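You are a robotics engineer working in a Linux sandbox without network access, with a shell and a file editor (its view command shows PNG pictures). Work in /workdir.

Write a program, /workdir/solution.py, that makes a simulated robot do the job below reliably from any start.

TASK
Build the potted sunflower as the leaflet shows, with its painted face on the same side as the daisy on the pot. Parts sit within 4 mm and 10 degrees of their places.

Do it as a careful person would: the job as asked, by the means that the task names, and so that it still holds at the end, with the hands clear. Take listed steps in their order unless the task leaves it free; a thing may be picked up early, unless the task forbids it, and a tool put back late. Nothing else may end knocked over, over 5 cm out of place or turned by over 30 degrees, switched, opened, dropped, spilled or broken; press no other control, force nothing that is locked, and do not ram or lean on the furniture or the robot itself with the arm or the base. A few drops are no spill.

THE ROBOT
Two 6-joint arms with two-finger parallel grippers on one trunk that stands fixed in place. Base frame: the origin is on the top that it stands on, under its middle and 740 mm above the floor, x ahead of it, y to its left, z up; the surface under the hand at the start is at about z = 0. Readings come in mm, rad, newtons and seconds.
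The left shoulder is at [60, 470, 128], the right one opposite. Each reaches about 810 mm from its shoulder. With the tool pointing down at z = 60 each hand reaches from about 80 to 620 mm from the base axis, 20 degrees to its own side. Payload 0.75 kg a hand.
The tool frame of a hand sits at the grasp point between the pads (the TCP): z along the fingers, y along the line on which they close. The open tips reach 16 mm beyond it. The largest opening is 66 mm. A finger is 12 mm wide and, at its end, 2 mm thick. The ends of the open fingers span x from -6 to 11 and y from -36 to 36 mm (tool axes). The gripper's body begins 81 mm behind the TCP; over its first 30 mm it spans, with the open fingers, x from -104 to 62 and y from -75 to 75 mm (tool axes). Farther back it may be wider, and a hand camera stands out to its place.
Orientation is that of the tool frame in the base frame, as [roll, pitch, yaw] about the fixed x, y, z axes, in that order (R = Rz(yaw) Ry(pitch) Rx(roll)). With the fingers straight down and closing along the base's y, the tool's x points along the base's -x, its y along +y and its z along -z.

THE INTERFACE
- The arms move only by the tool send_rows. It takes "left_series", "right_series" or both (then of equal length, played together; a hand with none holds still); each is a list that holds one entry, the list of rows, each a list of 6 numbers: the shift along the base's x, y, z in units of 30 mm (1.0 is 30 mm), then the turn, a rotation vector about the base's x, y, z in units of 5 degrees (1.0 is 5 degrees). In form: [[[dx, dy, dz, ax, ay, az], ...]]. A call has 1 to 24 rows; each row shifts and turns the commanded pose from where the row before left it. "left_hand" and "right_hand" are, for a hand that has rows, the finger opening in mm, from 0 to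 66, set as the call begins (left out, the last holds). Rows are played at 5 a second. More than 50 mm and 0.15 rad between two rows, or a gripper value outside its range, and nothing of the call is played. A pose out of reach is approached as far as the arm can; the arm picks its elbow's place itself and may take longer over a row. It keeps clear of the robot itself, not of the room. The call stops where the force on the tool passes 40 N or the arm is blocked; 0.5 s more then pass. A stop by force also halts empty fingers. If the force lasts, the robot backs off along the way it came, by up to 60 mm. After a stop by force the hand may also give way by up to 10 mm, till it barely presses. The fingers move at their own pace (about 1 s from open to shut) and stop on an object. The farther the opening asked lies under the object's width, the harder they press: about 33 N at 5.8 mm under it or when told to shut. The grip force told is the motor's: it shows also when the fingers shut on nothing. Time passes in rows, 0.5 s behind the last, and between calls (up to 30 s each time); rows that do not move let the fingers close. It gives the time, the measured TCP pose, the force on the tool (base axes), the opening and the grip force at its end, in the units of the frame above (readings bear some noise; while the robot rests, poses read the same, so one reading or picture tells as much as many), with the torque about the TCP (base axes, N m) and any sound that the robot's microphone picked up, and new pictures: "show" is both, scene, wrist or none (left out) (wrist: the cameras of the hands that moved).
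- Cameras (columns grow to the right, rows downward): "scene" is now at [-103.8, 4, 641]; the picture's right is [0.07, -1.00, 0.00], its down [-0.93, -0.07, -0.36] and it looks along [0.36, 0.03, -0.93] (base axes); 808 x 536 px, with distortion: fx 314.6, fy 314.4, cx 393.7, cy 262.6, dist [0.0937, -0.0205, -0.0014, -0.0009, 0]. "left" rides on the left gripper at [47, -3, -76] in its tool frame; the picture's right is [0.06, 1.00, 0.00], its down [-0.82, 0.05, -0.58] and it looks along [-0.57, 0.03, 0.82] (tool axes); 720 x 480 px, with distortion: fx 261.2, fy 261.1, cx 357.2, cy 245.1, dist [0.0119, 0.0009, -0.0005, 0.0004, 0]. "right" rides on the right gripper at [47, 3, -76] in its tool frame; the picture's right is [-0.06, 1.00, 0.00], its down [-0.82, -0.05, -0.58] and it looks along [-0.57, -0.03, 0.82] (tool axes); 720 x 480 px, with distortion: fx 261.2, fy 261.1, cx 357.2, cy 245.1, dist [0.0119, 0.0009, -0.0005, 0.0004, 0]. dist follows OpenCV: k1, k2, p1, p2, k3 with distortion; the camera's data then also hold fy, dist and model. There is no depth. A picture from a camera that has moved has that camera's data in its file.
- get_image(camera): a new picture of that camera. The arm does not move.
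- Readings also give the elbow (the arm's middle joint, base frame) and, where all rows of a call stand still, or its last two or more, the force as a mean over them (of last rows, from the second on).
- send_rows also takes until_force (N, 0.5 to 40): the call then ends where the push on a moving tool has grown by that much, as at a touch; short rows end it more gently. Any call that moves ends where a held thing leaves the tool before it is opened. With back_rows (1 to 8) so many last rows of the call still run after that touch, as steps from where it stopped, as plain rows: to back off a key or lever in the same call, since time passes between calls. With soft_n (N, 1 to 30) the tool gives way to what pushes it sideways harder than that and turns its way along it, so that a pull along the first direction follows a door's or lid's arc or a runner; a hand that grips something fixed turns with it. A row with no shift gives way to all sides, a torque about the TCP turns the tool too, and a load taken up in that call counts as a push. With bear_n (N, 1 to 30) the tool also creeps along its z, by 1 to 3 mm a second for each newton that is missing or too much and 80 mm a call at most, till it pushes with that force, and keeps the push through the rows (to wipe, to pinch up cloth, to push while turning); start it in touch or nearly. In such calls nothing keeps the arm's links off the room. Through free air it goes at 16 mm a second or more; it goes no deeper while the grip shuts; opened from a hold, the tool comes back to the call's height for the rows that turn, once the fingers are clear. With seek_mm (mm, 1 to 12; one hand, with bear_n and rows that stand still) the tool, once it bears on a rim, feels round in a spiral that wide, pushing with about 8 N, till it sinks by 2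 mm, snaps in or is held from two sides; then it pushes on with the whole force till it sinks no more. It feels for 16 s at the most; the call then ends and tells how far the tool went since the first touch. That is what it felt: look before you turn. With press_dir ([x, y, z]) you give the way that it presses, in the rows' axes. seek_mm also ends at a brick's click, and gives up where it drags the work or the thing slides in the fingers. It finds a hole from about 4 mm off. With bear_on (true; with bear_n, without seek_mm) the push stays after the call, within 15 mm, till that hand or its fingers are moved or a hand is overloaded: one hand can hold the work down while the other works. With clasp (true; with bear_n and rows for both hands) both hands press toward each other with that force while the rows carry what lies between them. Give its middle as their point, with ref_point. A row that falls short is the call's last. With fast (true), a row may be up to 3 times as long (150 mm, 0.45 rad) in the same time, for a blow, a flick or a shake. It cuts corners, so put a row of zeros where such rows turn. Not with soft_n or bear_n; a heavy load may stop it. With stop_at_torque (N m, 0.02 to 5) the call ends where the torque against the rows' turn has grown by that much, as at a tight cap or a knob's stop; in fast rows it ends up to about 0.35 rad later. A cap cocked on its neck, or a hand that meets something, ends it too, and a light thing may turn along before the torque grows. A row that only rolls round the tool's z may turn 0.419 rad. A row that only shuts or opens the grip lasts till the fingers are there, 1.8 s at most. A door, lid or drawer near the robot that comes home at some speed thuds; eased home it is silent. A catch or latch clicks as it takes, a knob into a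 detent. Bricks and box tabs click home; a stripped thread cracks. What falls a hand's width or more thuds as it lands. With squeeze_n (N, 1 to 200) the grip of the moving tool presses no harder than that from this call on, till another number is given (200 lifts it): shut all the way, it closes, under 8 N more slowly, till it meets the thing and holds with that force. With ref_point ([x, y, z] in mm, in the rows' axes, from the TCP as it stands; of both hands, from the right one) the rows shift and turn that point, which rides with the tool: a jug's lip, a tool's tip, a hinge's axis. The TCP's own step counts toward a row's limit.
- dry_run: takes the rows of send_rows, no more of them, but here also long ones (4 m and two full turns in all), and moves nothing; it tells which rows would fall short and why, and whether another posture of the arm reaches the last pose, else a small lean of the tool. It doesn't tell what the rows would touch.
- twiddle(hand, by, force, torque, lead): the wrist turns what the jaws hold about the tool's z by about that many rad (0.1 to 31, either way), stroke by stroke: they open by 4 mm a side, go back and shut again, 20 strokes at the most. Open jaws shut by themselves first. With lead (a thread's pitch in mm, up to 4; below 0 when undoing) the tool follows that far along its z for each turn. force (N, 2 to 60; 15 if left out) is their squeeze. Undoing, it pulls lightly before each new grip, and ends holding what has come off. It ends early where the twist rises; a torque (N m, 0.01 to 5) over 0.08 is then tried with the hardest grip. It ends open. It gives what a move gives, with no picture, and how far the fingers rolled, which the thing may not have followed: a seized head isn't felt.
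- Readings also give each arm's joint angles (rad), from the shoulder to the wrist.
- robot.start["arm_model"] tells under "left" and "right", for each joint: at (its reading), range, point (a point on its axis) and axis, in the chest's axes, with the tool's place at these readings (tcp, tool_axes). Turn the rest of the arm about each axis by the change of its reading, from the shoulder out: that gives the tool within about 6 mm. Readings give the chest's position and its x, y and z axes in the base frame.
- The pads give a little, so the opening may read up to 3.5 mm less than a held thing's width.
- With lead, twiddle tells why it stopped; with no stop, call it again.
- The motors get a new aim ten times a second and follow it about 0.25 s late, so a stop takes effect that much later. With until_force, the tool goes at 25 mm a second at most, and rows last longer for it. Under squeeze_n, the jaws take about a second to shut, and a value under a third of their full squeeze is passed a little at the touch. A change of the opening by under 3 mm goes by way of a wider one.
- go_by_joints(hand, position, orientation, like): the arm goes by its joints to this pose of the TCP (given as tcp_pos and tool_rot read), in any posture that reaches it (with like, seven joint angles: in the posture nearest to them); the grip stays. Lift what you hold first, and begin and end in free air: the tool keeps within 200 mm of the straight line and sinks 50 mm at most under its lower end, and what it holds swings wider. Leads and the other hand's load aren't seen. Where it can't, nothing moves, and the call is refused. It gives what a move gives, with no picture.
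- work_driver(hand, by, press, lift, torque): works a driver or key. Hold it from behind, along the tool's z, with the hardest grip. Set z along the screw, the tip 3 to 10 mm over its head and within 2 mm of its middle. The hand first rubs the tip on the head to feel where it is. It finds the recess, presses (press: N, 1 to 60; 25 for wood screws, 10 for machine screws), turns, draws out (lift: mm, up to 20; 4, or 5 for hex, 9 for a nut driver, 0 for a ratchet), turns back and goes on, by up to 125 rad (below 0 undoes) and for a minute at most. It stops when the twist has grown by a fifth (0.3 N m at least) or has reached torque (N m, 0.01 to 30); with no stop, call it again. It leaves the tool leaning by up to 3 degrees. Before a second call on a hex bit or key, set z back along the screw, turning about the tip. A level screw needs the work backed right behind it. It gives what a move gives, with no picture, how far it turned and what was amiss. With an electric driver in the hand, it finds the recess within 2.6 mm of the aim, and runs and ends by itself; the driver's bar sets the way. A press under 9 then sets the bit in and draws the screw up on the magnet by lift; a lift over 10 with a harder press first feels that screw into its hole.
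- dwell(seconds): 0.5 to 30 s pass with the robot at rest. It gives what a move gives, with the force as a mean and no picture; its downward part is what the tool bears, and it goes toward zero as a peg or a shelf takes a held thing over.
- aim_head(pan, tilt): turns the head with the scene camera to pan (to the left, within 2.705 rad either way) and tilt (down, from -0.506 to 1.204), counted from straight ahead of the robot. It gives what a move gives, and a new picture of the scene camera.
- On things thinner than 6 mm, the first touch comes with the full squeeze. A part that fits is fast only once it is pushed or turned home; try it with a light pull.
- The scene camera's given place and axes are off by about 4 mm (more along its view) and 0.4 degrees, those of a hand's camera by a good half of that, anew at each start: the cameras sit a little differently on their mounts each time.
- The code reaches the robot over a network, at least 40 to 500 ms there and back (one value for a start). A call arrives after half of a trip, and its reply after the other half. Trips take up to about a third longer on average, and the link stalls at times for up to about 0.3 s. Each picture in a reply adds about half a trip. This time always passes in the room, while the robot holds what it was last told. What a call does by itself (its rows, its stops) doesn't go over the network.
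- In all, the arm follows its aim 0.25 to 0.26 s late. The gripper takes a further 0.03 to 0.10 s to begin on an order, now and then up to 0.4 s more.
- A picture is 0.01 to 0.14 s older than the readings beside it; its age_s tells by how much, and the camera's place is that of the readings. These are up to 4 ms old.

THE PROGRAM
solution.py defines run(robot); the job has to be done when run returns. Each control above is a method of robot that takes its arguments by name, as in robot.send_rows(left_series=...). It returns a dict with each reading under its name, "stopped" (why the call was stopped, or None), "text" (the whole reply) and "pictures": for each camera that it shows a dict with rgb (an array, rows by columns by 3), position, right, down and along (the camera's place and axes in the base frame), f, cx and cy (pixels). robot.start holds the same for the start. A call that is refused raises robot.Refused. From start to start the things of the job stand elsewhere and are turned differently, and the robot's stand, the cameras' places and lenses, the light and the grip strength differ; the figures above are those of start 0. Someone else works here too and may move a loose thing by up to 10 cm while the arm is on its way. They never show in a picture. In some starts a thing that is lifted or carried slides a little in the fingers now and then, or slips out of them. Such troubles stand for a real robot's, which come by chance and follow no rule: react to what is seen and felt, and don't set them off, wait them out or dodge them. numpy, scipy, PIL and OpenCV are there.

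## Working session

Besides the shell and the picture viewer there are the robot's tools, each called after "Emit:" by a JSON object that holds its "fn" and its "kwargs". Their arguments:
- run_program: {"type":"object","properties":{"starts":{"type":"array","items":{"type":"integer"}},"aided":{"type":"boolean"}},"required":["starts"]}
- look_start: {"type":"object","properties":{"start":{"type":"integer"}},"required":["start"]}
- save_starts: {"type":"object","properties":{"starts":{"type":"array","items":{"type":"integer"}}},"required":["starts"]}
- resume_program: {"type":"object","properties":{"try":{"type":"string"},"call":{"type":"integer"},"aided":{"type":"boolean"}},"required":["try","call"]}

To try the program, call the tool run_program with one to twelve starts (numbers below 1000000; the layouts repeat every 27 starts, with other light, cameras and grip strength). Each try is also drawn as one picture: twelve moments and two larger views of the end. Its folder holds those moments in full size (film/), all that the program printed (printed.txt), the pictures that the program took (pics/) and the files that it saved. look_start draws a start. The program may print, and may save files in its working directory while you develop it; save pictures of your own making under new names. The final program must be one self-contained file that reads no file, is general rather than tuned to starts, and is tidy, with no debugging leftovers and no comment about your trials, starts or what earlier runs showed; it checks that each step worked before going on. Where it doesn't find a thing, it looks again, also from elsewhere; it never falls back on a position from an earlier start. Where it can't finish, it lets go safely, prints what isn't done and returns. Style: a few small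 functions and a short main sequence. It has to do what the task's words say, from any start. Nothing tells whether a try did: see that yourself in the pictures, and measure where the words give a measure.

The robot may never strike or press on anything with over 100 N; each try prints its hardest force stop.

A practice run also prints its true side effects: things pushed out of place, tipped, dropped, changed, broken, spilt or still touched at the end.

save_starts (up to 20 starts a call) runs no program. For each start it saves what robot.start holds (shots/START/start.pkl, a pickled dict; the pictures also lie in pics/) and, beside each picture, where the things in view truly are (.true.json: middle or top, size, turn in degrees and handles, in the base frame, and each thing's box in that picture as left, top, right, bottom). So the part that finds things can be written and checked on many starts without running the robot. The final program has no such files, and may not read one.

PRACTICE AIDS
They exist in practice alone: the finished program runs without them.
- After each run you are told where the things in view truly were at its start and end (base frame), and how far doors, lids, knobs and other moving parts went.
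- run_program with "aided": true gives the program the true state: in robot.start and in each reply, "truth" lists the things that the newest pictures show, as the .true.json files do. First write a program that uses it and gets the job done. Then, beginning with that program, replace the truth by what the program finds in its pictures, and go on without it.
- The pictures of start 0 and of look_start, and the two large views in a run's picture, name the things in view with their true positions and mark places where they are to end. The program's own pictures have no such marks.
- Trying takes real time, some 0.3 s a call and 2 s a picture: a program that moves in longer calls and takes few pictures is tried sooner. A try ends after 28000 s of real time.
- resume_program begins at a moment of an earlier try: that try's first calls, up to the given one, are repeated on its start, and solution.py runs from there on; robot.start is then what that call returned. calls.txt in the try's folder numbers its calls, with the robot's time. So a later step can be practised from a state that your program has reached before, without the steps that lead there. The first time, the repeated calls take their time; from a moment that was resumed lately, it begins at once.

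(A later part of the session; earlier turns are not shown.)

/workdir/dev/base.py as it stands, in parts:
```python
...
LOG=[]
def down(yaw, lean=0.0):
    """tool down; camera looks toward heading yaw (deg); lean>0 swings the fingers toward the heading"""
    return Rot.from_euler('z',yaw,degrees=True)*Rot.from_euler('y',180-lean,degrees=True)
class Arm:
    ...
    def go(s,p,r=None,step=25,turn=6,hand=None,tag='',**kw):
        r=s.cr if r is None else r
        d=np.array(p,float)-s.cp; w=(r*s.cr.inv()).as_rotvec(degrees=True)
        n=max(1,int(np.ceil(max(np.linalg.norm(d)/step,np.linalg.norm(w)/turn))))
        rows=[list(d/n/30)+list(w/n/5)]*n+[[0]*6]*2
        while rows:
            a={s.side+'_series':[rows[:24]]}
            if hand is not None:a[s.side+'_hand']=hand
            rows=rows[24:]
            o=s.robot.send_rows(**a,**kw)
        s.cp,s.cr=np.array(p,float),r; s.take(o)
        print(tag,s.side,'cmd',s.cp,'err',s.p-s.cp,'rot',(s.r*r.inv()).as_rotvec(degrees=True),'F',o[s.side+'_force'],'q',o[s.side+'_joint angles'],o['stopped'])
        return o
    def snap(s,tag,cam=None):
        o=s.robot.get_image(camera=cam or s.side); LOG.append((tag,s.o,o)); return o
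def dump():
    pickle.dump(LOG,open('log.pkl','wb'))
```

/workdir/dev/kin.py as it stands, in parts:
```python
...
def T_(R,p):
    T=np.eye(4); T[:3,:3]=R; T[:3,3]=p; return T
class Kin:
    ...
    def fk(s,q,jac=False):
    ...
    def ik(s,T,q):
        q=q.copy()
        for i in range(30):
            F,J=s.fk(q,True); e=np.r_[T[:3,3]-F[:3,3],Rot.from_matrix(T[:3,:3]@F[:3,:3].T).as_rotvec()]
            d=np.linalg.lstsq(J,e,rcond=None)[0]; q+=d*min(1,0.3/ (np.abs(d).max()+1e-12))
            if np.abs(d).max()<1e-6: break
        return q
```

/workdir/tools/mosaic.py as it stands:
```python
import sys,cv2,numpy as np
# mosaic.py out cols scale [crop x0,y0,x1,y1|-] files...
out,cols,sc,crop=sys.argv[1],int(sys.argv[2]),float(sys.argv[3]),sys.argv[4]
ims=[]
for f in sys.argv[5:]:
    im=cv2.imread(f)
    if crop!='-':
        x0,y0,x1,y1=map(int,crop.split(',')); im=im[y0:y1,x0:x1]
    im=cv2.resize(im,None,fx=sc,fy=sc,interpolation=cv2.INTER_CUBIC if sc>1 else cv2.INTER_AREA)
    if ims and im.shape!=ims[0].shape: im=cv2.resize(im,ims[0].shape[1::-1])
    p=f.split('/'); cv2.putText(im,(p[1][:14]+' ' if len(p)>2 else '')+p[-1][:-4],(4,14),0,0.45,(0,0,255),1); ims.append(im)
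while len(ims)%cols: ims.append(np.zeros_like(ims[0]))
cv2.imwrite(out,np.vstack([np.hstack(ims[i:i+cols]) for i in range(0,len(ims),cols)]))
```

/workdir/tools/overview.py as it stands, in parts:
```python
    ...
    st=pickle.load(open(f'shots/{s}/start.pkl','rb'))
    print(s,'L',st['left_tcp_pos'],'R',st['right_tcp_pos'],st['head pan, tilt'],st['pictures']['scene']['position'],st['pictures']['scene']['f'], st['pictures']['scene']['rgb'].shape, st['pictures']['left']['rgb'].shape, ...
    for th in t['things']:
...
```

View /workdir/tmp/m.png

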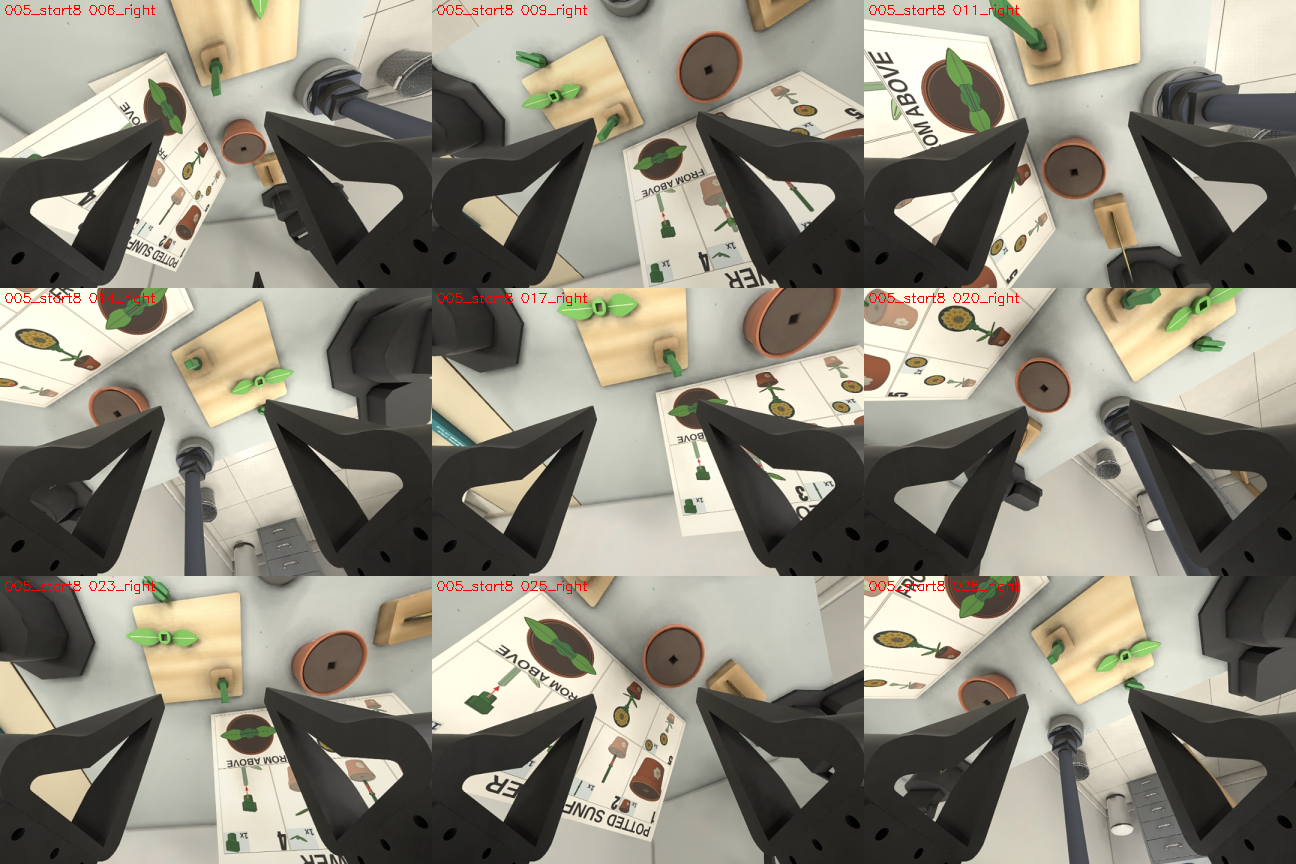

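```bash
cd /workdir; cat > tmp/t.py <<'E'
import sys,pickle; sys.path.insert(0,'dev')
from kin import *
np.set_printoptions(precision=1,suppress=True,linewidth=200)
L=pickle.load(open('runs/005_start13/log.pkl','rb')); st=L[0][1]; k=Kin(st,'right')
q0=None
for i,(tag,o,c) in enumerate([l for l in L if l[0]=='fr']):
    q=np.array(o['right_joint angles'])[k.J]; qc=k.ik(T_(c[1],c[0]),q)
    if q0 is None:q0=qc;p0=c[0]
    if i%2==0 or i>40: print(c[0]-p0,np.array(o['right_tcp_pos'])-p0,'qc',((qc-q0)*1000).round().astype(int),'q-qc',((q-qc)*1000).round().astype(int),o.get('right_mean force'))
print(o['text'][:200])
L=pickle.load(open('runs/005_start8/log.pkl','rb'))
for l in L:
    if l[0]=='fr' and 'right_mean force' not in l[1]: print(l[1]['text'][:500]); print(l[1]['stopped']); break
E
python3 tmp/t.py
```

```text
[0. 0. 0.] [1.4 1.9 0.7] qc [0 0 0 0 0 0] q-qc [ -4   7 -15   7   4  -5] [0.46, 1.63, 1.72]
[3. 0. 0.] [ 1.4  1.5 -0.2] qc [-6  3 -5  0  2 -6] q-qc [  2   6 -10   7   6  -4] [-1.22, -4.72, -2.09]
[6. 0. 0.] [ 2.8  1.7 -1.8] qc [-12   7 -11   0   4 -12] q-qc [ 4  8 -5  7  3 -4] [-1.45, -5.02, -2.18]
[6. 0. 0.] [ 4.4  1.9 -1.9] qc [-12   7 -11   0   4 -12] q-qc [ 1 10 -8  7  5 -5] [-1.34, -5.61, -2.73]
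[3. 0. 0.] [ 4.4  2.  -1.8] qc [-6  3 -5  0  2 -6] q-qc [ -5  14 -15   7   8 -11] [0.15, -1.74, -0.62]
[0. 0. 0.] [ 2.4  2.3 -5.7] qc [0 0 0 0 0 0] q-qc [ -8  16  -8   7   1 -14] [1.56, 3.97, 1.56]
[-3.  0.  0.] [-0.5  2.8 -5.8] qc [ 6 -3  5  0 -2  6] q-qc [ -8  19 -13   7   2 -16] [0.95, 2.71, 0.76]
[-6.  0.  0.] [-4.1  3.1 -7.6] qc [12 -6 10  0 -4 12] q-qc [ -7  22 -11   7   2 -13] [1.48, 6.21, 2.1]
[-6.  0.  0.] [-6.   3.5 -7.2] qc [12 -6 10  0 -4 12] q-qc [ -1  22 -11   7   2  -9] [0.73, 3.48, 0.86]
[-3.  0.  0.] [-5.4  2.6 -5.8] qc [ 6 -3  5  0 -2  6] q-qc [ 3 19 -9  7  4 -3] [-1.27, -3.57, -2.61]
[-1.5  1.5  0. ] [-3.4  3.3 -2.7] qc [ 4  5 -9  0  3  4] q-qc [ 2 11 -6  7  2 -6] [-1.43, -6.02, -3.08]
[-1.5  4.5  0. ] [-2.8  5.4 -2.1] qc [  5  20 -32   0  12   5] q-qc [ 0  7 -2  7  2 -7] [-1.5, -6.4, -2.97]
[-1.5  7.5  0. ] [-2.1  8.5 -3. ] qc [  6  34 -56   0  22   6] q-qc [-1  8 -3  7  0 -9] [-1.37, -7.27, -3.22]
[-1.5  7.5  0. ] [-1.5 10.2 -3.6] qc [  6  34 -56   0  22   6] q-qc [ -1  15 -11   7   3  -9] [-0.3, -0.29, 0.37]
[-1.5  4.5  0. ] [ -2.1   8.9 -11.9] qc [  5  20 -32   0  12   5] q-qc [ 0 30 -6  7 -3 -7] [1.39, 6.89, 2.02]
[-1.5  1.5  0. ] [ -2.7   6.7 -10.7] qc [ 4  5 -9  0  3  4] q-qc [  1  30 -13   7   0  -6] [1.35, 8.02, 2.4]
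[-1.5 -1.5  0. ] [ -3.4   2.7 -10.5] qc [ 2 -9 14  0 -5  2] q-qc [ 2 26 -6  7 -1 -5] [1.56, 8.22, 2.67]
[-1.5 -4.5  0. ] [ -3.3   0.2 -10.6] qc [  1 -22  36   0 -14   1] q-qc [  4  29 -11   7   0  -4] [1.37, 8.4, 2.33]
[-1.5 -4.5  0. ] [ -3.2  -0.3 -10.9] qc [  1 -22  36   0 -14   1] q-qc [ 2 25 -4  7 -4 -6] [1.59, 7.48, 2.25]
[-1.5 -1.5  0. ] [-2.7 -0.3 -6.3] qc [ 2 -9 14  0 -5  2] q-qc [ 0 12  2  7 -1 -8] [-1.0, -4.1, -2.25]
[-1.5  0.   1.5] [-2.4  1.3 -1.1] qc [ 3  0 -5  0  5  3] q-qc [-1  7 -3  7  1 -8] [-1.0, -5.15, -2.2]
[-1.5  0.   3. ] [-2.6  0.8 -0.3] qc [  3   1 -12   0  11   3] q-qc [-1  6  2  7  0 -8] [-1.39, -6.24, -2.66]
[-1.5  0.   4.5] [-2.5  0.6  1.7] qc [  3   3 -20   0  17   3] q-qc [-1  4  3  7 -2 -8] [-1.44, -6.73, -3.19]
[-1.5  0.   6. ] [-2.4  1.5  4. ] qc [  3   4 -28   0  23   3] q-qc [-1 10 -9  7  5 -8] [-1.69, -6.62, -3.26]
[-1.5  0.   7.5] [-2.4  1.4  5.5] qc [  3   6 -35   0  29   3] q-qc [-1  8 -6  7  2 -8] [-1.7, -6.55, -3.31]
[-1.5  0.   9. ] [-2.4  1.3  7.2] qc [  3   8 -43   0  36   3] q-qc [-1  9 -7  7  3 -8] [-1.54, -7.03, -3.03]
[-1.5  0.   7.5] [-2.1  2.1  7.2] qc [  3   6 -35   0  29   3] q-qc [ -1  10 -15   7   6  -8] [-0.85, -2.42, -0.09]
[-1.5  0.   6. ] [-1.9  2.9  5.2] qc [  3   4 -28   0  23   3] q-qc [ -1  12 -16   7   3  -8] [-0.02, 0.43, 1.51]
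[-1.5  0.   4.5] [-1.9  3.2  2.8] qc [  3   3 -20   0  17   3] q-qc [ -1  13 -14   7   4  -8] [0.36, 1.97, 2.07]
[-1.5  0.   3. ] [-1.9  2.7  1. ] qc [  3   1 -12   0  11   3] q-qc [ -1  15 -17   7   5  -8] [0.5, 3.33, 2.34]
[-1.5  0.   1.5] [-1.8  3.5  0.5] qc [ 3  0 -5  0  5  3] q-qc [ -1  16 -22   7   8  -8] [0.22, 2.36, 2.19]
[-1.5  0.   0. ] [-1.6  3.6 -3. ] qc [ 3 -2  3  0 -1  3] q-qc [ -1  18 -18   7   5  -8] [0.8, 3.33, 1.94]
[-1.5  0.  -1.5] [-1.7  3.5 -5.2] qc [ 3 -3 10  0 -7  3] q-qc [ -1  19 -18   7   5  -8] [1.38, 4.12, 2.04]
[-1.5  0.  -3. ] [-1.6  3.4 -7.6] qc [  3  -4  17   0 -13   3] q-qc [ -1  20 -18   7   6  -8] [0.73, 4.63, 2.05]
[-1.5  0.  -4.5] [-1.5  3.4 -8.8] qc [  3  -5  24   0 -19   3] q-qc [ -1  22 -20   7   7  -8] [0.94, 4.88, 1.97]
[-1.5  0.  -6. ] [ -1.5   3.8 -10.8] qc [  3  -7  31   0 -24   3] q-qc [ -1  23 -20   7   7  -8] [1.04, 5.44, 2.46]
[-1.5  0.  -4.5] [ -2.    2.6 -10.7] qc [  3  -5  24   0 -19   3] q-qc [ -1  22 -13   7   7  -8] [0.1, 0.18, -0.54]
[-1.5  0.  -3. ] [ -2.1   1.8 -10.4] qc [  3  -4  17   0 -13   3] q-qc [-1 20 -6  7  4 -8] [-0.69, -3.05, -2.3]
[-1.5  0.  -1.5] [-2.   1.6 -9.5] qc [ 3 -3 10  0 -7  3] q-qc [-1 17 -2  7  2 -8] [-0.69, -2.05, -2.43]
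[-1.5  0.   0. ] [-2.2  1.4 -7.8] qc [ 3 -2  3  0 -1  3] q-qc [-1 16 -1  7  2 -8] [-0.67, -2.02, -2.15]
t: 190.8
left_tcp_pos: [220.8, 381.9, 278.3]
left_tool_rot: [-3.124, 0.002, -3.14]
left_force: [1.0, -0.2, -0.2]
left_mean force: [-0.12, -0.13, -0.01]
left_moment: [-0.03, -0.02, 0.0]
left_grip_width
t: 162.7
left_tcp_pos: [219.6, 379.9, 278.4]
left_tool_rot: [-3.126, 0.007, -3.14]
left_force: [-0.2, 0.0, -0.1]
left_moment: [0.04, 0.0, 0.0]
left_grip_width: 66.0
left_finger_force: 0.0
left_joint angles: [0.501, -0.571, 0.0, 1.922, 0.012, 1.778, 0.506]
left_elbow: [-37.9, 522.0, 412.4]
right_tcp_pos: [183.3, 42.0, 226.4]
right_tool_rot: [3.126, -0.004, -1.754]
right_force: [-0.8, -2.3, 0.2]
right_moment: [0.06, -0.04, -0.07]
right_grip_width: 65.7
right_finger_force: 0.1
right_joint angles: [
None
```

```bash
cd /workdir
cat > tmp/t.py <<'E'
import cv2,numpy as np
P='runs/004_start2/pics/'
def crop(f,c,r,s): 
    im=cv2.imread(P+f); return cv2.resize(im[c[1]-r:c[1]+r,c[0]-r:c[0]+r],None,fx=s,fy=s,interpolation=cv2.INTER_CUBIC)
a=[crop('009_right.png',(335,175),40,6),crop('017_right.png',(338,175),50,4.8),crop('014_right.png',(344,190),50,4.8),crop('031_right.png',(342,172),30,8),crop('021_right.png',(354,165),60,4),crop('025_right.png',(362,225),80,3)]
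cv2.imwrite('tmp/m.png',np.vstack([np.hstack(a[:3]),np.hstack(a[3:])]))
E
python3 tmp/t.py
```

```text
(no output)
```

View /workdir/tmp/m.png

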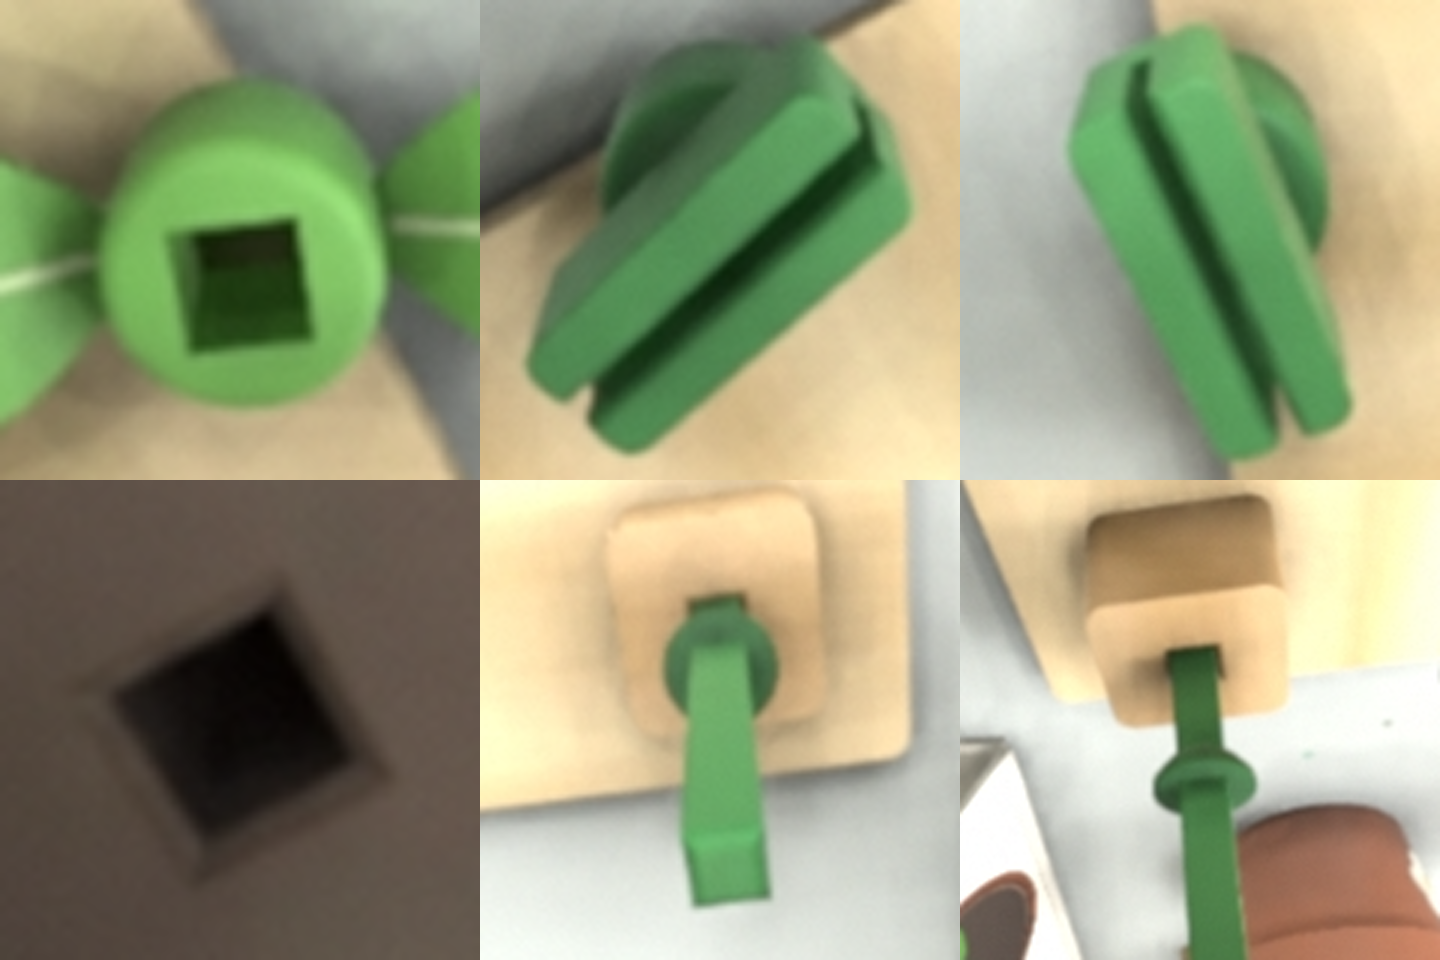

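```bash
cd /workdir; cat > tools/sfm.py <<'E'
import sys,pickle,itertools; sys.path.insert(0,'dev')
from kin import *
import cv2
from scipy.optimize import least_squares
from scipy.sparse import lil_matrix
np.set_printoptions(precision=2,suppress=True,linewidth=200)
run=sys.argv[1]
L=pickle.load(open(run+'/log.pkl','rb')); st=L[0][1]
V=[]
for tag,o,p in L:
    if tag!='cal': continue
    side=list(p['pictures'])[0]; c=p['pictures'][side]
    V.append(dict(side=side,o=o,c=c,R=Rot.from_matrix(np.array([c['right'],c['down'],c['along']]).T).as_matrix(),t=np.array(c['position'])))
sift=cv2.SIFT_create(4000,contrastThreshold=0.015)
for side in('left','right'):
    g=np.array([v['c']['rgb'].mean(2) for v in V if v['side']==side]); m=(np.percentile(g,80,axis=0)<110).astype(np.uint8); m[:150]=0
    m=cv2.morphologyEx(m,cv2.MORPH_CLOSE,np.ones((25,25))); m=1-cv2.dilate(m,np.ones((15,15)))
    for v in V:
        if v['side']!=side: continue
        c=v['c']; K=np.array([[c['f'],0,c['cx']],[0,c['fy'],c['cy']],[0,0,1]])
        kp,d=sift.detectAndCompute(cv2.cvtColor(c['rgb'],cv2.COLOR_RGB2GRAY),m)
        px=np.array([k.pt for k in kp])-0.25
        v['x']=cv2.undistortPoints(px[:,None],K,np.array(c['dist']))[:,0]; v['d']=d
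par={}
def find(a):
    while par.setdefault(a,a)!=a: a=par[a]
    return a
bf=cv2.BFMatcher()
for i,j in itertools.combinations(range(len(V)),2):
    ms=[a for a,b in bf.knnMatch(V[i]['d'],V[j]['d'],k=2) if a.distance<0.75*b.distance]
    if len(ms)<25: continue
    a=np.array([V[i]['x'][m.queryIdx] for m in ms]);b=np.array([V[j]['x'][m.trainIdx] for m in ms])
    ra=np.c_[a,np.ones(len(a))]@V[i]['R'].T; rb=np.c_[b,np.ones(len(a))]@V[j]['R'].T
    E,inl=cv2.findEssentialMat(a,b,np.eye(3),cv2.RANSAC,0.999,0.7/261)
    if inl is None or inl.sum()<20: continue
    for m,k in zip(ms,inl.ravel()):
        if k: par[find((i,m.queryIdx))]=find((j,m.trainIdx))
tr={}
for a in list(par): tr.setdefault(find(a),[]).append(a)
tr=[t for t in tr.values() if len(t)>=4 and len({a for a,b in t})==len(t)]
def tri(t,Rs,ts):
    A=0;B=0
    for i,k in t:
        d=Rs[i]@np.r_[V[i]['x'][k],1]; d/=np.linalg.norm(d); M=np.eye(3)-np.outer(d,d); A=A+M;B=B+M@ts[i]
    return np.linalg.solve(A+1e-9*np.eye(3),B)
R0=np.array([v['R'] for v in V]);t0=np.array([v['t'] for v in V]); n=len(V)
X=np.array([tri(t,R0,t0) for t in tr]); ok=(X[:,2]>-100)&(X[:,2]<200)&(np.abs(X[:,:2]).max(1)<700)
tr=[t for t,k in zip(tr,ok) if k]; X=X[ok]
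ci=np.array([i for t in tr for i,k in t]); pi=np.array([j for j,t in enumerate(tr) for _ in t]); ob=np.array([V[i]['x'][k] for t in tr for i,k in t])
print(len(tr),'tracks',np.bincount(ci))
Rs,ts=R0.copy(),t0.copy()
import scipy.sparse as sp, scipy.sparse.linalg as sl
for it in range(40):
    d=X[pi]-ts[ci]; P=np.einsum('nij,ni->nj',Rs[ci],d); z=np.maximum(P[:,2:],20); r=(P[:,:2]/z-ob)*261
    e=np.linalg.norm(r,axis=1); sc=max(0.4,15*0.75**it); w=1/np.sqrt(1+(e/sc)**2)/max(.4,sc/2)
    Jp=np.zeros((len(P),2,3)); Jp[:,0,0]=Jp[:,1,1]=261/z[:,0]; Jp[:,:,2]=-261*P[:,:2]/z**2
    JX=np.einsum('nij,nkj->nik',Jp,Rs[ci])*w[:,None,None]; JR=np.cross(JX,d[:,None,:])
    rows=np.repeat(np.arange(2*len(P)),9); cols=np.concatenate([6*ci[:,None]+np.arange(6),6*n+3*pi[:,None]+np.arange(3)],1)
    J=sp.csr_matrix((np.concatenate([JR,-JX,JX],2).ravel(),(rows,np.repeat(cols[:,None],2,1).ravel())),shape=(2*len(P),6*n+3*len(X)))
    pw=np.r_[np.tile([1/.1]*3+[1/15]*3,n),np.full(3*len(X),1e-3)]; pr=np.r_[np.c_[Rot.from_matrix(Rs@R0.transpose(0,2,1)).as_rotvec(),ts-t0].ravel(),np.zeros(3*len(X))]
    dx=sl.spsolve((J.T@J+sp.diags(pw**2)).tocsc(),-(J.T@(r*w[:,None]).ravel())-pw**2*pr)
    c=dx[:6*n].reshape(n,6); Rs=Rot.from_rotvec(c[:,:3]).as_matrix()@Rs; ts=ts+c[:,3:]; X=X+dx[6*n:].reshape(-1,3)
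print('median px',np.median(e))
for v,R,t,k in zip(V,Rs,ts,np.bincount(ci[e<1],minlength=n)): v['Rs'],v['ts'],v['n']=R,t,k; del v['d']
pickle.dump((V,X,st),open(run+'/sfm.pkl','wb'))
for v in V: print(v['side'][0],v['n'],Rot.from_matrix(v['Rs']@v['R'].T).as_rotvec(degrees=True),v['ts']-v['t'])
E
time python3 tools/sfm.py runs/005_start8; python3 tools/sfm.py runs/005_start13 | head -3
```

```text
627 tracks [ 59 105  61  54  74  63  89 101  51  59  89  21  89 106  15  57  40  58  90 108  60  45  84  68 102  72  78 100  48  84  97 163 118 107  95  51 148 100 102 120 122  80 117  64 157 134  76 103  11
  79  64 122]
median px 0.2505839877026751
r 40 [-0.32  0.47  0.01] [ 2.15 -0.76  2.39]
r 86 [-0.37  0.35 -0.65] [-1.46  4.94 -1.5 ]
r 50 [-0.04  0.06 -0.04] [-6.46  0.36 -0.49]
r 45 [0.24 0.58 0.03] [7.31 0.51 4.37]
r 62 [ 0.13  0.06 -0.12] [2.85 1.59 2.61]
r 51 [-0.44  0.34 -0.89] [-1.29  2.06 -1.04]
r 68 [-0.41  0.16 -0.3 ] [1.67 2.02 1.04]
r 82 [ 0.23  0.58 -0.68] [-5.91  3.09 -1.13]
r 46 [-0.58  0.16 -0.2 ] [6.13 0.45 2.47]
r 47 [-0.3   0.41  0.12] [-2.3   0.63 -0.87]
r 70 [0.95 0.24 0.4 ] [-2.43  1.07  3.86]
r 16 [-0.75 -0.06  0.13] [ 5.32 -0.54  3.81]
r 79 [ 0.21  0.81 -0.11] [-2.63  0.95  1.74]
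r 82 [-0.46  0.22 -0.6 ] [-2.03  4.31 -1.02]
r 14 [-1.36  0.15 -0.06] [ 7.48 -1.23 -0.57]
r 44 [-0.2   0.82 -0.57] [-1.74  1.63  0.59]
r 29 [0.3 0.2 0.2] [4.17 1.17 3.28]
r 44 [0.69 0.45 0.45] [-0.37 -1.27  4.96]
r 79 [ 0.26 -0.03 -0.2 ] [-0.9   2.62  1.81]
r 92 [-0.76  0.34 -0.44] [-2.67  5.04 -3.07]
r 50 [-0.44 -0.27 -0.05] [0.88 0.33 0.52]
r 41 [-0.93 -0.02 -0.04] [ 6.01 -0.48  2.  ]
r 65 [-0.17  0.35 -0.62] [-1.71  5.52 -0.78]
r 57 [-0.49  0.53 -0.12] [ 4.93 -1.32  2.93]
r 87 [ 0.06  0.4  -0.51] [-2.88  3.73  0.49]
r 59 [ 0.01  0.14 -0.09] [1.89 1.14 2.65]
r 51 [-0.1   0.29  0.02] [ 1.7  -1.56  2.98]
r 83 [0.18 0.24 0.18] [-2.82  0.74  1.3 ]
r 38 [-0.24  0.42 -0.22] [-5.92  1.5  -1.59]
r 66 [0.06 0.76 0.28] [-4.89 -0.05  0.19]
l 79 [ 1.75 -0.79 -0.61] [-1.37 -1.6  -0.73]
l 147 [ 1.59 -0.53 -0.63] [ 0.95  0.28 -0.89]
l 100 [ 1.28 -0.68 -0.19] [ 2.19 -1.27  0.54]
l 91 [ 1.61 -0.96 -0.  ] [ 0.34 -0.27 -0.49]
l 83 [ 1.53 -0.15  0.34] [ 1.05 -1.67  2.37]
l 43 [ 1.95 -0.84 -1.32] [-3.99 -4.35 -4.48]
l 121 [ 1.73 -0.24 -0.64] [ 1.84 -0.23 -0.35]
l 81 [ 1.63 -0.56 -0.32] [ 2.31  0.14 -1.57]
l 86 [ 1.79 -1.02 -0.66] [-2.84 -3.76 -2.62]
l 93 [ 1.44 -0.53 -0.91] [-1.94 -2.9  -1.08]
l 105 [ 1.71 -0.67 -1.1 ] [-0.81  1.3  -2.6 ]
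l 64 [ 2.06 -0.5  -1.41] [-4.08 -2.18 -5.28]
l 97 [ 1.8  -0.56 -0.07] [ 0.92  1.3  -2.09]
l 50 [ 1.98 -0.28 -0.36] [ 3.32 -4.88  1.93]
l 128 [ 1.3  -0.85 -0.45] [0.96 0.51 0.13]
l 115 [ 1.5  -0.95 -0.82] [-1.55 -2.07 -1.15]
l 65 [ 1.99 -0.98 -0.95] [-4.31 -2.86 -2.55]
l 87 [ 1.58 -0.71 -0.94] [ 1.13  0.16 -1.97]
l 8 [ 1.42 -0.01 -0.98] [ 6.03 -3.73 -5.76]
l 65 [ 2.07 -0.81 -0.5 ] [-2.48 -2.43 -2.34]
l 54 [ 1.93 -0.66 -0.01] [ 0.29 -3.4   0.13]
l 102 [ 1.58 -0.66 -0.31] [-2.05 -4.27 -3.11]
Still running in the background as job /tmp/bash_jobs.1000/ee8680f8da47 (pid 1274).
real	6m36.403s
user	6m45.499s
sys	0m3.086s
```

```bash
cd /workdir; cat > tools/fitkin.py <<'E'
import sys,pickle; sys.path.insert(0,'dev')
from kin import *
from scipy.optimize import least_squares
np.set_printoptions(precision=2,suppress=True,linewidth=200)
V,X,st=pickle.load(open(sys.argv[1]+'/sfm.pkl','rb'))
K={s:Kin(st,s) for s in('left','right')}
prev={}
for v in V:
    s=v['side'];k=K[s]; Tr=T_(Rot.from_euler('xyz',v['o'][s+'_tool_rot']).as_matrix(),v['o'][s+'_tcp_pos'])
    v['q']=np.array(v['o'][s+'_joint angles'])[k.J]; v['Tc']=T_(v['R'],v['t']); v['M']=np.linalg.inv(k.fk(v['q']))@v['Tc']
    v['sg']=np.sign(v['q']-prev.get(s,v['q'])); prev[s]=v['q']
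    F,J=k.fk(v['q'],True); v['g']=-J[2]/400   # tool weight lever
    # lever of wrist centre
    w=F[:3,3]-200*F[:3,2]; v['gw']=-(J[2]+np.cross(J[3:].T,w-F[:3,3])[:,2])/400
V=[v for v in V if v['n']>=35]
def E(x): return T_(Rot.from_rotvec(x[:3],degrees=True).as_matrix(),x[3:6])
def res(x,use):
    out=[]
    for v in V:
        p=x[7:37] if v['side']=='left' else x[37:67]; k=K[v['side']]
        dq=np.radians(p[:6]+use[0]*p[12:18]*v['g']+use[1]*p[18:24]*v['sg'])
        T=E(use[2]*p[24:30])@k.fk(v['q']+dq)@v['M']@E(p[6:12])
        G=E(x[:6])@T_(v['Rs'],v['ts']*(1+x[6]/1000))
        out.append(np.r_[Rot.from_matrix(T[:3,:3]@G[:3,:3].T).as_rotvec(degrees=True)*5,T[:3,3]-G[:3,3]])
    return np.r_[np.ravel(out),x*0.1]
for use in [(0,0,0),(1,0,0),(0,1,0),(1,1,0),(1,1,1)]:
    r=least_squares(res,np.zeros(67),args=(use,),max_nfev=6); e=r.fun[:-67].reshape(-1,6)
    print(use,'rms deg',e[:,:3].std(0)/5,'mm',e[:,3:].std(0),'gauge',r.x[:7])
    for p in(r.x[7:37],r.x[37:67]): print('   off',p[:6],'cam',p[6:12],'sag',p[12:18],'bl',p[18:24],'base',p[24:])
E
timeout 500 python3 tools/fitkin.py runs/005_start8
```

```text
(0, 0, 0) rms deg [0.07 0.13 0.06] mm [0.72 0.54 0.64] gauge [  1.04  -2.36  -1.31  15.84  12.85  -3.68 -11.27]
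   off [ 0.63  1.21 -0.62 -3.73  1.33 -0.59] cam [-0.28 -0.52  0.84  0.38 -0.58 -4.66] sag [ 0.  0.  0. -0. -0.  0.] bl [-0. -0.  0.  0. -0. -0.] base [-0. -0. -0.  0.  0.  0.]
   off [ 1.07  0.26  0.02 -1.9  -1.8   2.85] cam [ 0.05  0.62 -0.44 -0.21 -0.8  -1.39] sag [0. 0. 0. 0. 0. 0.] bl [0. 0. 0. 0. 0. 0.] base [0. 0. 0. 0. 0. 0.]
(1, 0, 0) rms deg [0.07 0.12 0.06] mm [0.73 0.54 0.54] gauge [  0.94  -2.38  -1.33  16.38  11.62  -3.5  -12.61]
   off [ 0.63  1.86 -1.49 -3.72  1.21 -0.46] cam [-0.26 -0.59  0.97  0.52 -0.69 -4.41] sag [-0.   -0.54  0.98  0.37 -1.04  0.  ] bl [-0.  0. -0. -0.  0.  0.] base [-0. -0. -0.  0. -0. -0.]
   off [ 1.04  0.16  0.16 -1.94 -1.65  2.41] cam [ 0.06  0.38 -0.1   0.13 -1.07 -0.96] sag [-0.    0.06 -0.24  0.77  0.35  0.  ] bl [0. 0. 0. 0. 0. 0.] base [0. 0. 0. 0. 0. 0.]
(0, 1, 0) rms deg [0.07 0.13 0.06] mm [0.69 0.5  0.56] gauge [  0.98  -2.41  -1.32  16.1   12.32  -3.22 -11.47]
   off [ 0.63  1.24 -0.57 -3.76  1.19 -0.46] cam [-0.26 -0.59  0.94  0.5  -0.16 -5.32] sag [ 0. -0.  0.  0. -0.  0.] bl [-0.05 -0.05  0.03 -0.02  0.01 -0.01] base [0. 0. 0. 0. 0. 0.]
   off [ 1.1   0.23  0.01 -1.96 -1.73  2.72] cam [ 0.05  0.52 -0.31 -0.09 -0.53 -1.72] sag [-0.  0.  0.  0.  0. -0.] bl [-0.03  0.03  0.03 -0.04  0.01 -0.01] base [0. 0. 0. 0. 0. 0.]
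(1, 1, 0) rms deg [0.07 0.12 0.06] mm [0.7  0.51 0.51] gauge [  0.94  -2.41  -1.34  16.41  11.71  -3.1  -12.5 ]
   off [ 0.62  1.71 -1.14 -3.74  1.12 -0.41] cam [-0.25 -0.62  1.01  0.57 -0.25 -5.14] sag [-0.   -0.4   0.64  0.4  -0.99  0.  ] bl [-0.05 -0.02  0.03 -0.01  0.01 -0.02] base [ 0. -0. -0. -0.  0.  0.]
   off [ 1.07  0.22  0.14 -1.96 -1.65  2.54] cam [ 0.06  0.43 -0.18  0.04 -0.75 -1.37] sag [-0.   -0.01 -0.2   0.58  0.28 -0.  ] bl [-0.03  0.03  0.03 -0.03  0.01 -0.01] base [0. 0. 0. 0. 0. 0.]
(1, 1, 1) rms deg [0.06 0.11 0.05] mm [0.59 0.39 0.44] gauge [  0.21  -2.46  -0.32   1.81   8.87   4.35 -15.43]
   off [ 2.11  0.06 -0.09 -3.73  1.48 -0.75] cam [-0.25 -0.56  0.94  0.57 -0.52 -4.4 ] sag [ 0.   -0.09 -0.27 -0.05 -0.24 -0.01] bl [-0.03 -0.03 -0.   -0.02 -0.01 -0.01] base [-0.17  0.09  2.72 -1.33 -7.92 -0.27]
   off [ 3.03 -1.02  0.13 -2.16 -1.34  2.08] cam [ 0.04  0.21  0.13  0.27  0.26 -2.79] sag [ 0.    0.06 -0.35 -0.46  0.09 -0.  ] bl [ 0.    0.01  0.   -0.01  0.   -0.  ] base [-1.64  0.38 -1.03 -0.49 -0.95 -4.09]
```

```bash
cd /workdir
sed -i 's/^        print(tag,s.side/        LOG.append(("go",o,(s.cp,s.cr.as_matrix())))\n        if o["stopped"] or np.linalg.norm(s.p-s.cp)>14: print(tag,s.side/' dev/base.py
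cat > dev/e3.py <<'E'
def run(robot):
    L,R=Arm(robot,'left'),Arm(robot,'right')
    T={t['name']:np.array(t['centre']) for t in robot.start['truth']}
    LOG.append(('start',robot.start,None))
    L.go([300,420,200],down(0)); R.go([330,-400,200],down(0))
    for w in (66,45,26,10,0,66):
        for A in (L,R):
            A.go(A.cp,hand=w); A.go(A.cp); A.snap('finger')
    L.go([220,380,270],down(0))
    def ring(A,c,views,tag,safe):
        for yaw,lean,dist,side in views:
            r=down(yaw,lean); p=c-r.apply([-.22,side,.975])*dist-r.apply([47,0,-76])
            k=Kin(robot.start,A.side); Tt=T_(r.as_matrix(),p); qq=k.ik(Tt,np.array(A.o[A.side+'_joint angles'])[k.J])
            low=min((p+r.apply(v))[2] for v in ([62,75,-81],[62,-75,-81],[-104,75,-81],[0,0,16]))
            if np.abs(k.fk(qq)-Tt).max()>1e-3 or qq[2]<0.3 or qq[2]>2.9 or qq[4]>2.15 or qq[4]<0.3 or abs(qq[5])>2.95 or low<30: print('skip',tag,yaw,lean); continue
            A.go([A.cp[0],A.cp[1],max(safe,A.cp[2])]); A.go([p[0],p[1],max(safe,p[2])],r); A.go(p,r); A.snap(tag)
        A.go([A.cp[0],A.cp[1],safe+30])
    ring(R,T['disc clip'],[(0,0,125,0),(60,0,125,0),(120,10,125,0),(80,40,125,0),(40,55,125,0),(10,50,125,0),(-30,40,125,0),(-50,10,125,0)],'clip',110)
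    ring(R,T['leaf pair'],[(0,0,150,0),(90,0,140,0),(150,10,150,0),(90,35,130,0),(45,30,140,0),(-30,10,150,0),(120,30,140,0)],'leaf',210)
    ring(R,T['square stem']+[0,0,20],[(90,50,150,0),(60,40,160,0),(120,50,150,0),(100,20,190,0),(0,0,190,0)],'stem',220)
    ring(R,T['daisy pot'],[(90,10,250,0),(130,20,230,0),(50,10,240,0),(90,0,160,0),(120,0,170,0)],'pot',220)
    R.go([200,-250,280],down(90))
    ring(L,T['sunflower disc'],[(-90,0,200,0),(-130,30,200,0),(-30,30,200,0),(-60,20,200,0),(-170,0,220,0)],'disc',220)
    ring(L,T['daisy pot'],[(-90,10,250,0),(-120,20,230,0),(-50,10,240,0),(-90,0,160,0)],'pot',220)
    L.go([200,200,260],down(-90,70))
    for yaw in (90,0,180):
        R.go([200,-60,230],down(yaw)); L.snap('hand'); L.snap('hand','scene'); LOG.append(('other',R.o,None))
    dump()
E
cat dev/kin.py dev/base.py dev/e3.py > solution.py
```

```text
(no output)
```

Emit:
{"fn": "run_program", "kwargs": {"starts": [13], "aided": true}}

```text
start 13: the program ran to its end; ended at 282 s after 186 calls; force stops 0; side effects: none; picture: runs/006_start13/film.png
truly, at the start (base frame, mm): daisy pot middle [164.0, 26.0, 36.0], turned -76.0 degrees; square stem middle [194.0, -105.0, 86.0], turned -89.0 degrees; leaf pair middle [189.0, -248.0, 25.0], turned -176.0 degrees; disc clip middle [320.0, -350.0, 21.0], turned -101.0 degrees; sunflower disc middle [154.0, 258.0, 70.0], turned -122.0 degrees; sunflower leaflet middle [380.0, 133.0, 133.0], turned -92.0 degrees; flower parts board middle [144.0, -160.0, 20.0], turned -89.0 degrees; sunflower disc holder middle [156.0, 257.0, 16.0], turned -122.0 degrees
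truly, at the end (base frame, mm): daisy pot middle [164.0, 26.0, 36.0], turned -76.0 degrees; square stem middle [194.0, -105.0, 86.0], turned -89.0 degrees; leaf pair middle [189.0, -248.0, 25.0], turned -176.0 degrees; disc clip middle [320.0, -350.0, 21.0], turned -101.0 degrees; sunflower disc middle [154.0, 258.0, 70.0], turned -122.0 degrees; sunflower leaflet middle [380.0, 133.0, 133.0], turned -92.0 degrees; flower parts board middle [144.0, -160.0, 20.0], turned -89.0 degrees; sunflower disc holder middle [156.0, 257.0, 16.0], turned -122.0 degrees
24 250.  ] err [51.02 11.66  7.4 ] rot [ 30.14   5.84 -46.75] F [0.0, 1.8, -2.6] q [1.176, -0.124, 0.0, 1.703, -0.323, 1.979, -2.695] None
 left cmd [155.38 258.24 250.  ] err [51.12 11.46  7.6 ] rot [ 30.14   5.84 -46.75] F [-1.3, 1.3, -2.7] q [1.176, -0.124, 0.0, 1.703, -0.323, 1.979, -2.695] None
 left cmd [164.    63.01 220.  ] err [48.5  13.79  7.6 ] rot [  1.52  22.33 -52.15] F [-3.4, 6.2, -3.4] q [1.037, 0.417, 0.0, 1.063, 0.382, 1.953, -1.335] None
 left cmd [164.    63.01 199.81] err [49.3  10.89  9.09] rot [  1.17  21.99 -51.75] F [1.4, -2.9, 1.9] q [1.037, 0.417, 0.0, 1.124, 0.375, 1.887, -1.353] None
 left cmd [164.    63.01 220.  ] err [48.6  13.39  5.1 ] rot [  1.56  22.41 -51.88] F [-3.6, 5.6, -2.9] q [1.037, 0.417, 0.0, 1.072, 0.382, 1.946, -1.333] None
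 left cmd [191.04  72.84 220.  ] err [48.16 11.56  8.2 ] rot [  7.03  11.21 -54.62] F [-5.1, 7.3, -3.4] q [0.997, 0.503, 0.0, 0.927, 0.342, 2.077, -1.908] None
 left cmd [191.04  72.84 174.08] err [50.06  9.16  6.32] rot [  7.04  11.21 -54.73] F [2.9, -3.2, 1.5] q [0.997, 0.503, 0.0, 1.086, 0.318, 1.925, -1.967] None
 left cmd [191.04  72.84 220.  ] err [49.56 11.66  7.8 ] rot [  7.06  11.04 -55.02] F [-5.1, 6.7, -3.3] q [0.997, 0.506, 0.0, 0.922, 0.339, 2.079, -1.916] None
 left cmd [142.69  51.39 220.  ] err [55.41 10.71  2.  ] rot [-12.38  17.68 -51.37] F [2.0, -1.7, 0.4] q [1.04, 0.213, 0.0, 1.382, 0.454, 1.548, -0.721] None
 left cmd [142.69  51.39 190.59] err [54.91 12.31  3.21] rot [-12.27  17.58 -51.1 ] F [3.8, -4.7, 1.1] q [1.04, 0.213, 0.0, 1.477, 0.454, 1.461, -0.757] None
 left cmd [142.69  51.39 220.  ] err [53.71 13.01 -2.8 ] rot [-11.92  18.39 -51.36] F [-0.1, 0.0, -3.5] q [1.04, 0.211, 0.0, 1.4, 0.454, 1.546, -0.724] None
 left cmd [164.   14.2 220. ] err [50.3 17.9  4.4] rot [ -1.42  29.27 -41.74] F [-4.4, 6.9, -3.7] q [1.089, 0.707, 0.0, 0.586, 0.417, 2.182, -1.045] None
 left cmd [164.   14.2 116. ] err [51.1 16.5 -0.1] rot [ -0.92  29.89 -42.07] F [4.0, -6.4, 0.7] q [1.089, 0.677, 0.0, 1.007, 0.349, 1.831, -1.206] None
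 left cmd [164.   14.2 250. ] err [ 51.7  15.9 -27.3] rot [ -1.22  29.46 -42.25] F [-4.0, 9.3, -3.7] q [1.089, 0.731, 0.0, 0.548, 0.419, 2.199, -1.045] None
 left cmd [200. 200. 260.] err [ 46.6  17.2 -24.4] rot [ -1.67 -29.14 -41.59] F [4.8, -2.5, 0.7] q [0.34, -0.147, 0.0, 2.093, 1.08, 1.567, -2.522] None
 right cmd [200. -60. 230.] err [  4.4  -1.9 -13.2] rot [-0.78 -0.23  0.03] F [-1.5, -4.7, -1.5] q [1.234, 0.264, 0.0, 1.26, -0.007, 1.632, 1.234] None
```

```bash
cd /workdir; cat > tmp/t.py <<'E'
import pickle,cv2,numpy as np
L=pickle.load(open('runs/006_start13/log.pkl','rb'))
P=[(tag,s,c) for tag,o,p in L if isinstance(p,dict) and 'pictures' in p for s,c in p['pictures'].items()]
print([(i,t,s[0]) for i,(t,s,c) in enumerate(P)])
def mos(idx,name,cols,crop,sc):
    ims=[]
    for i in idx:
        im=cv2.resize(P[i][2]['rgb'][...,::-1],(720,480))[crop[1]:crop[3],crop[0]:crop[2]]; im=cv2.resize(im,None,fx=sc,fy=sc,interpolation=cv2.INTER_CUBIC if sc>1 else cv2.INTER_AREA); cv2.putText(im,str(i),(4,16),0,.6,(0,0,255),2); ims.append(im)
    while len(ims)%cols: ims.append(ims[0]*0)
    cv2.imwrite(name,np.vstack([np.hstack(ims[i:i+cols]) for i in range(0,len(ims),cols)]))
mos([i for i,p in enumerate(P) if p[0]=='clip'],'tmp/m.png',4,(280,50,430,220),2.4)
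mos([1,3,5,7,9]+[i for i,p in enumerate(P) if p[0]=='disc'][:4]+[i for i,p in enumerate(P) if p[0]=='hand'],'tmp/m2.png',4,(0,0,720,480),0.62)
E
python3 tmp/t.py
```

```text
[(0, 'finger', 'l'), (1, 'finger', 'r'), (2, 'finger', 'l'), (3, 'finger', 'r'), (4, 'finger', 'l'), (5, 'finger', 'r'), (6, 'finger', 'l'), (7, 'finger', 'r'), (8, 'finger', 'l'), (9, 'finger', 'r'), (10, 'finger', 'l'), (11, 'finger', 'r'), (12, 'clip', 'r'), (13, 'clip', 'r'), (14, 'clip', 'r'), (15, 'clip', 'r'), (16, 'clip', 'r'), (17, 'clip', 'r'), (18, 'leaf', 'r'), (19, 'leaf', 'r'), (20, 'leaf', 'r'), (21, 'leaf', 'r'), (22, 'leaf', 'r'), (23, 'leaf', 'r'), (24, 'leaf', 'r'), (25, 'stem', 'r'), (26, 'stem', 'r'), (27, 'stem', 'r'), (28, 'stem', 'r'), (29, 'stem', 'r'), (30, 'pot', 'r'), (31, 'pot', 'r'), (32, 'pot', 'r'), (33, 'pot', 'r'), (34, 'pot', 'r'), (35, 'disc', 'l'), (36, 'disc', 'l'), (37, 'disc', 'l'), (38, 'disc', 'l'), (39, 'disc', 'l'), (40, 'pot', 'l'), (41, 'pot', 'l'), (42, 'pot', 'l'), (43, 'pot', 'l'), (44, 'hand', 'l'), (45, 'hand', 's'), (46, 'hand', 'l'), (47, 'hand', 's'), (48, 'hand', 'l'), (49, 'hand', 's')]
```

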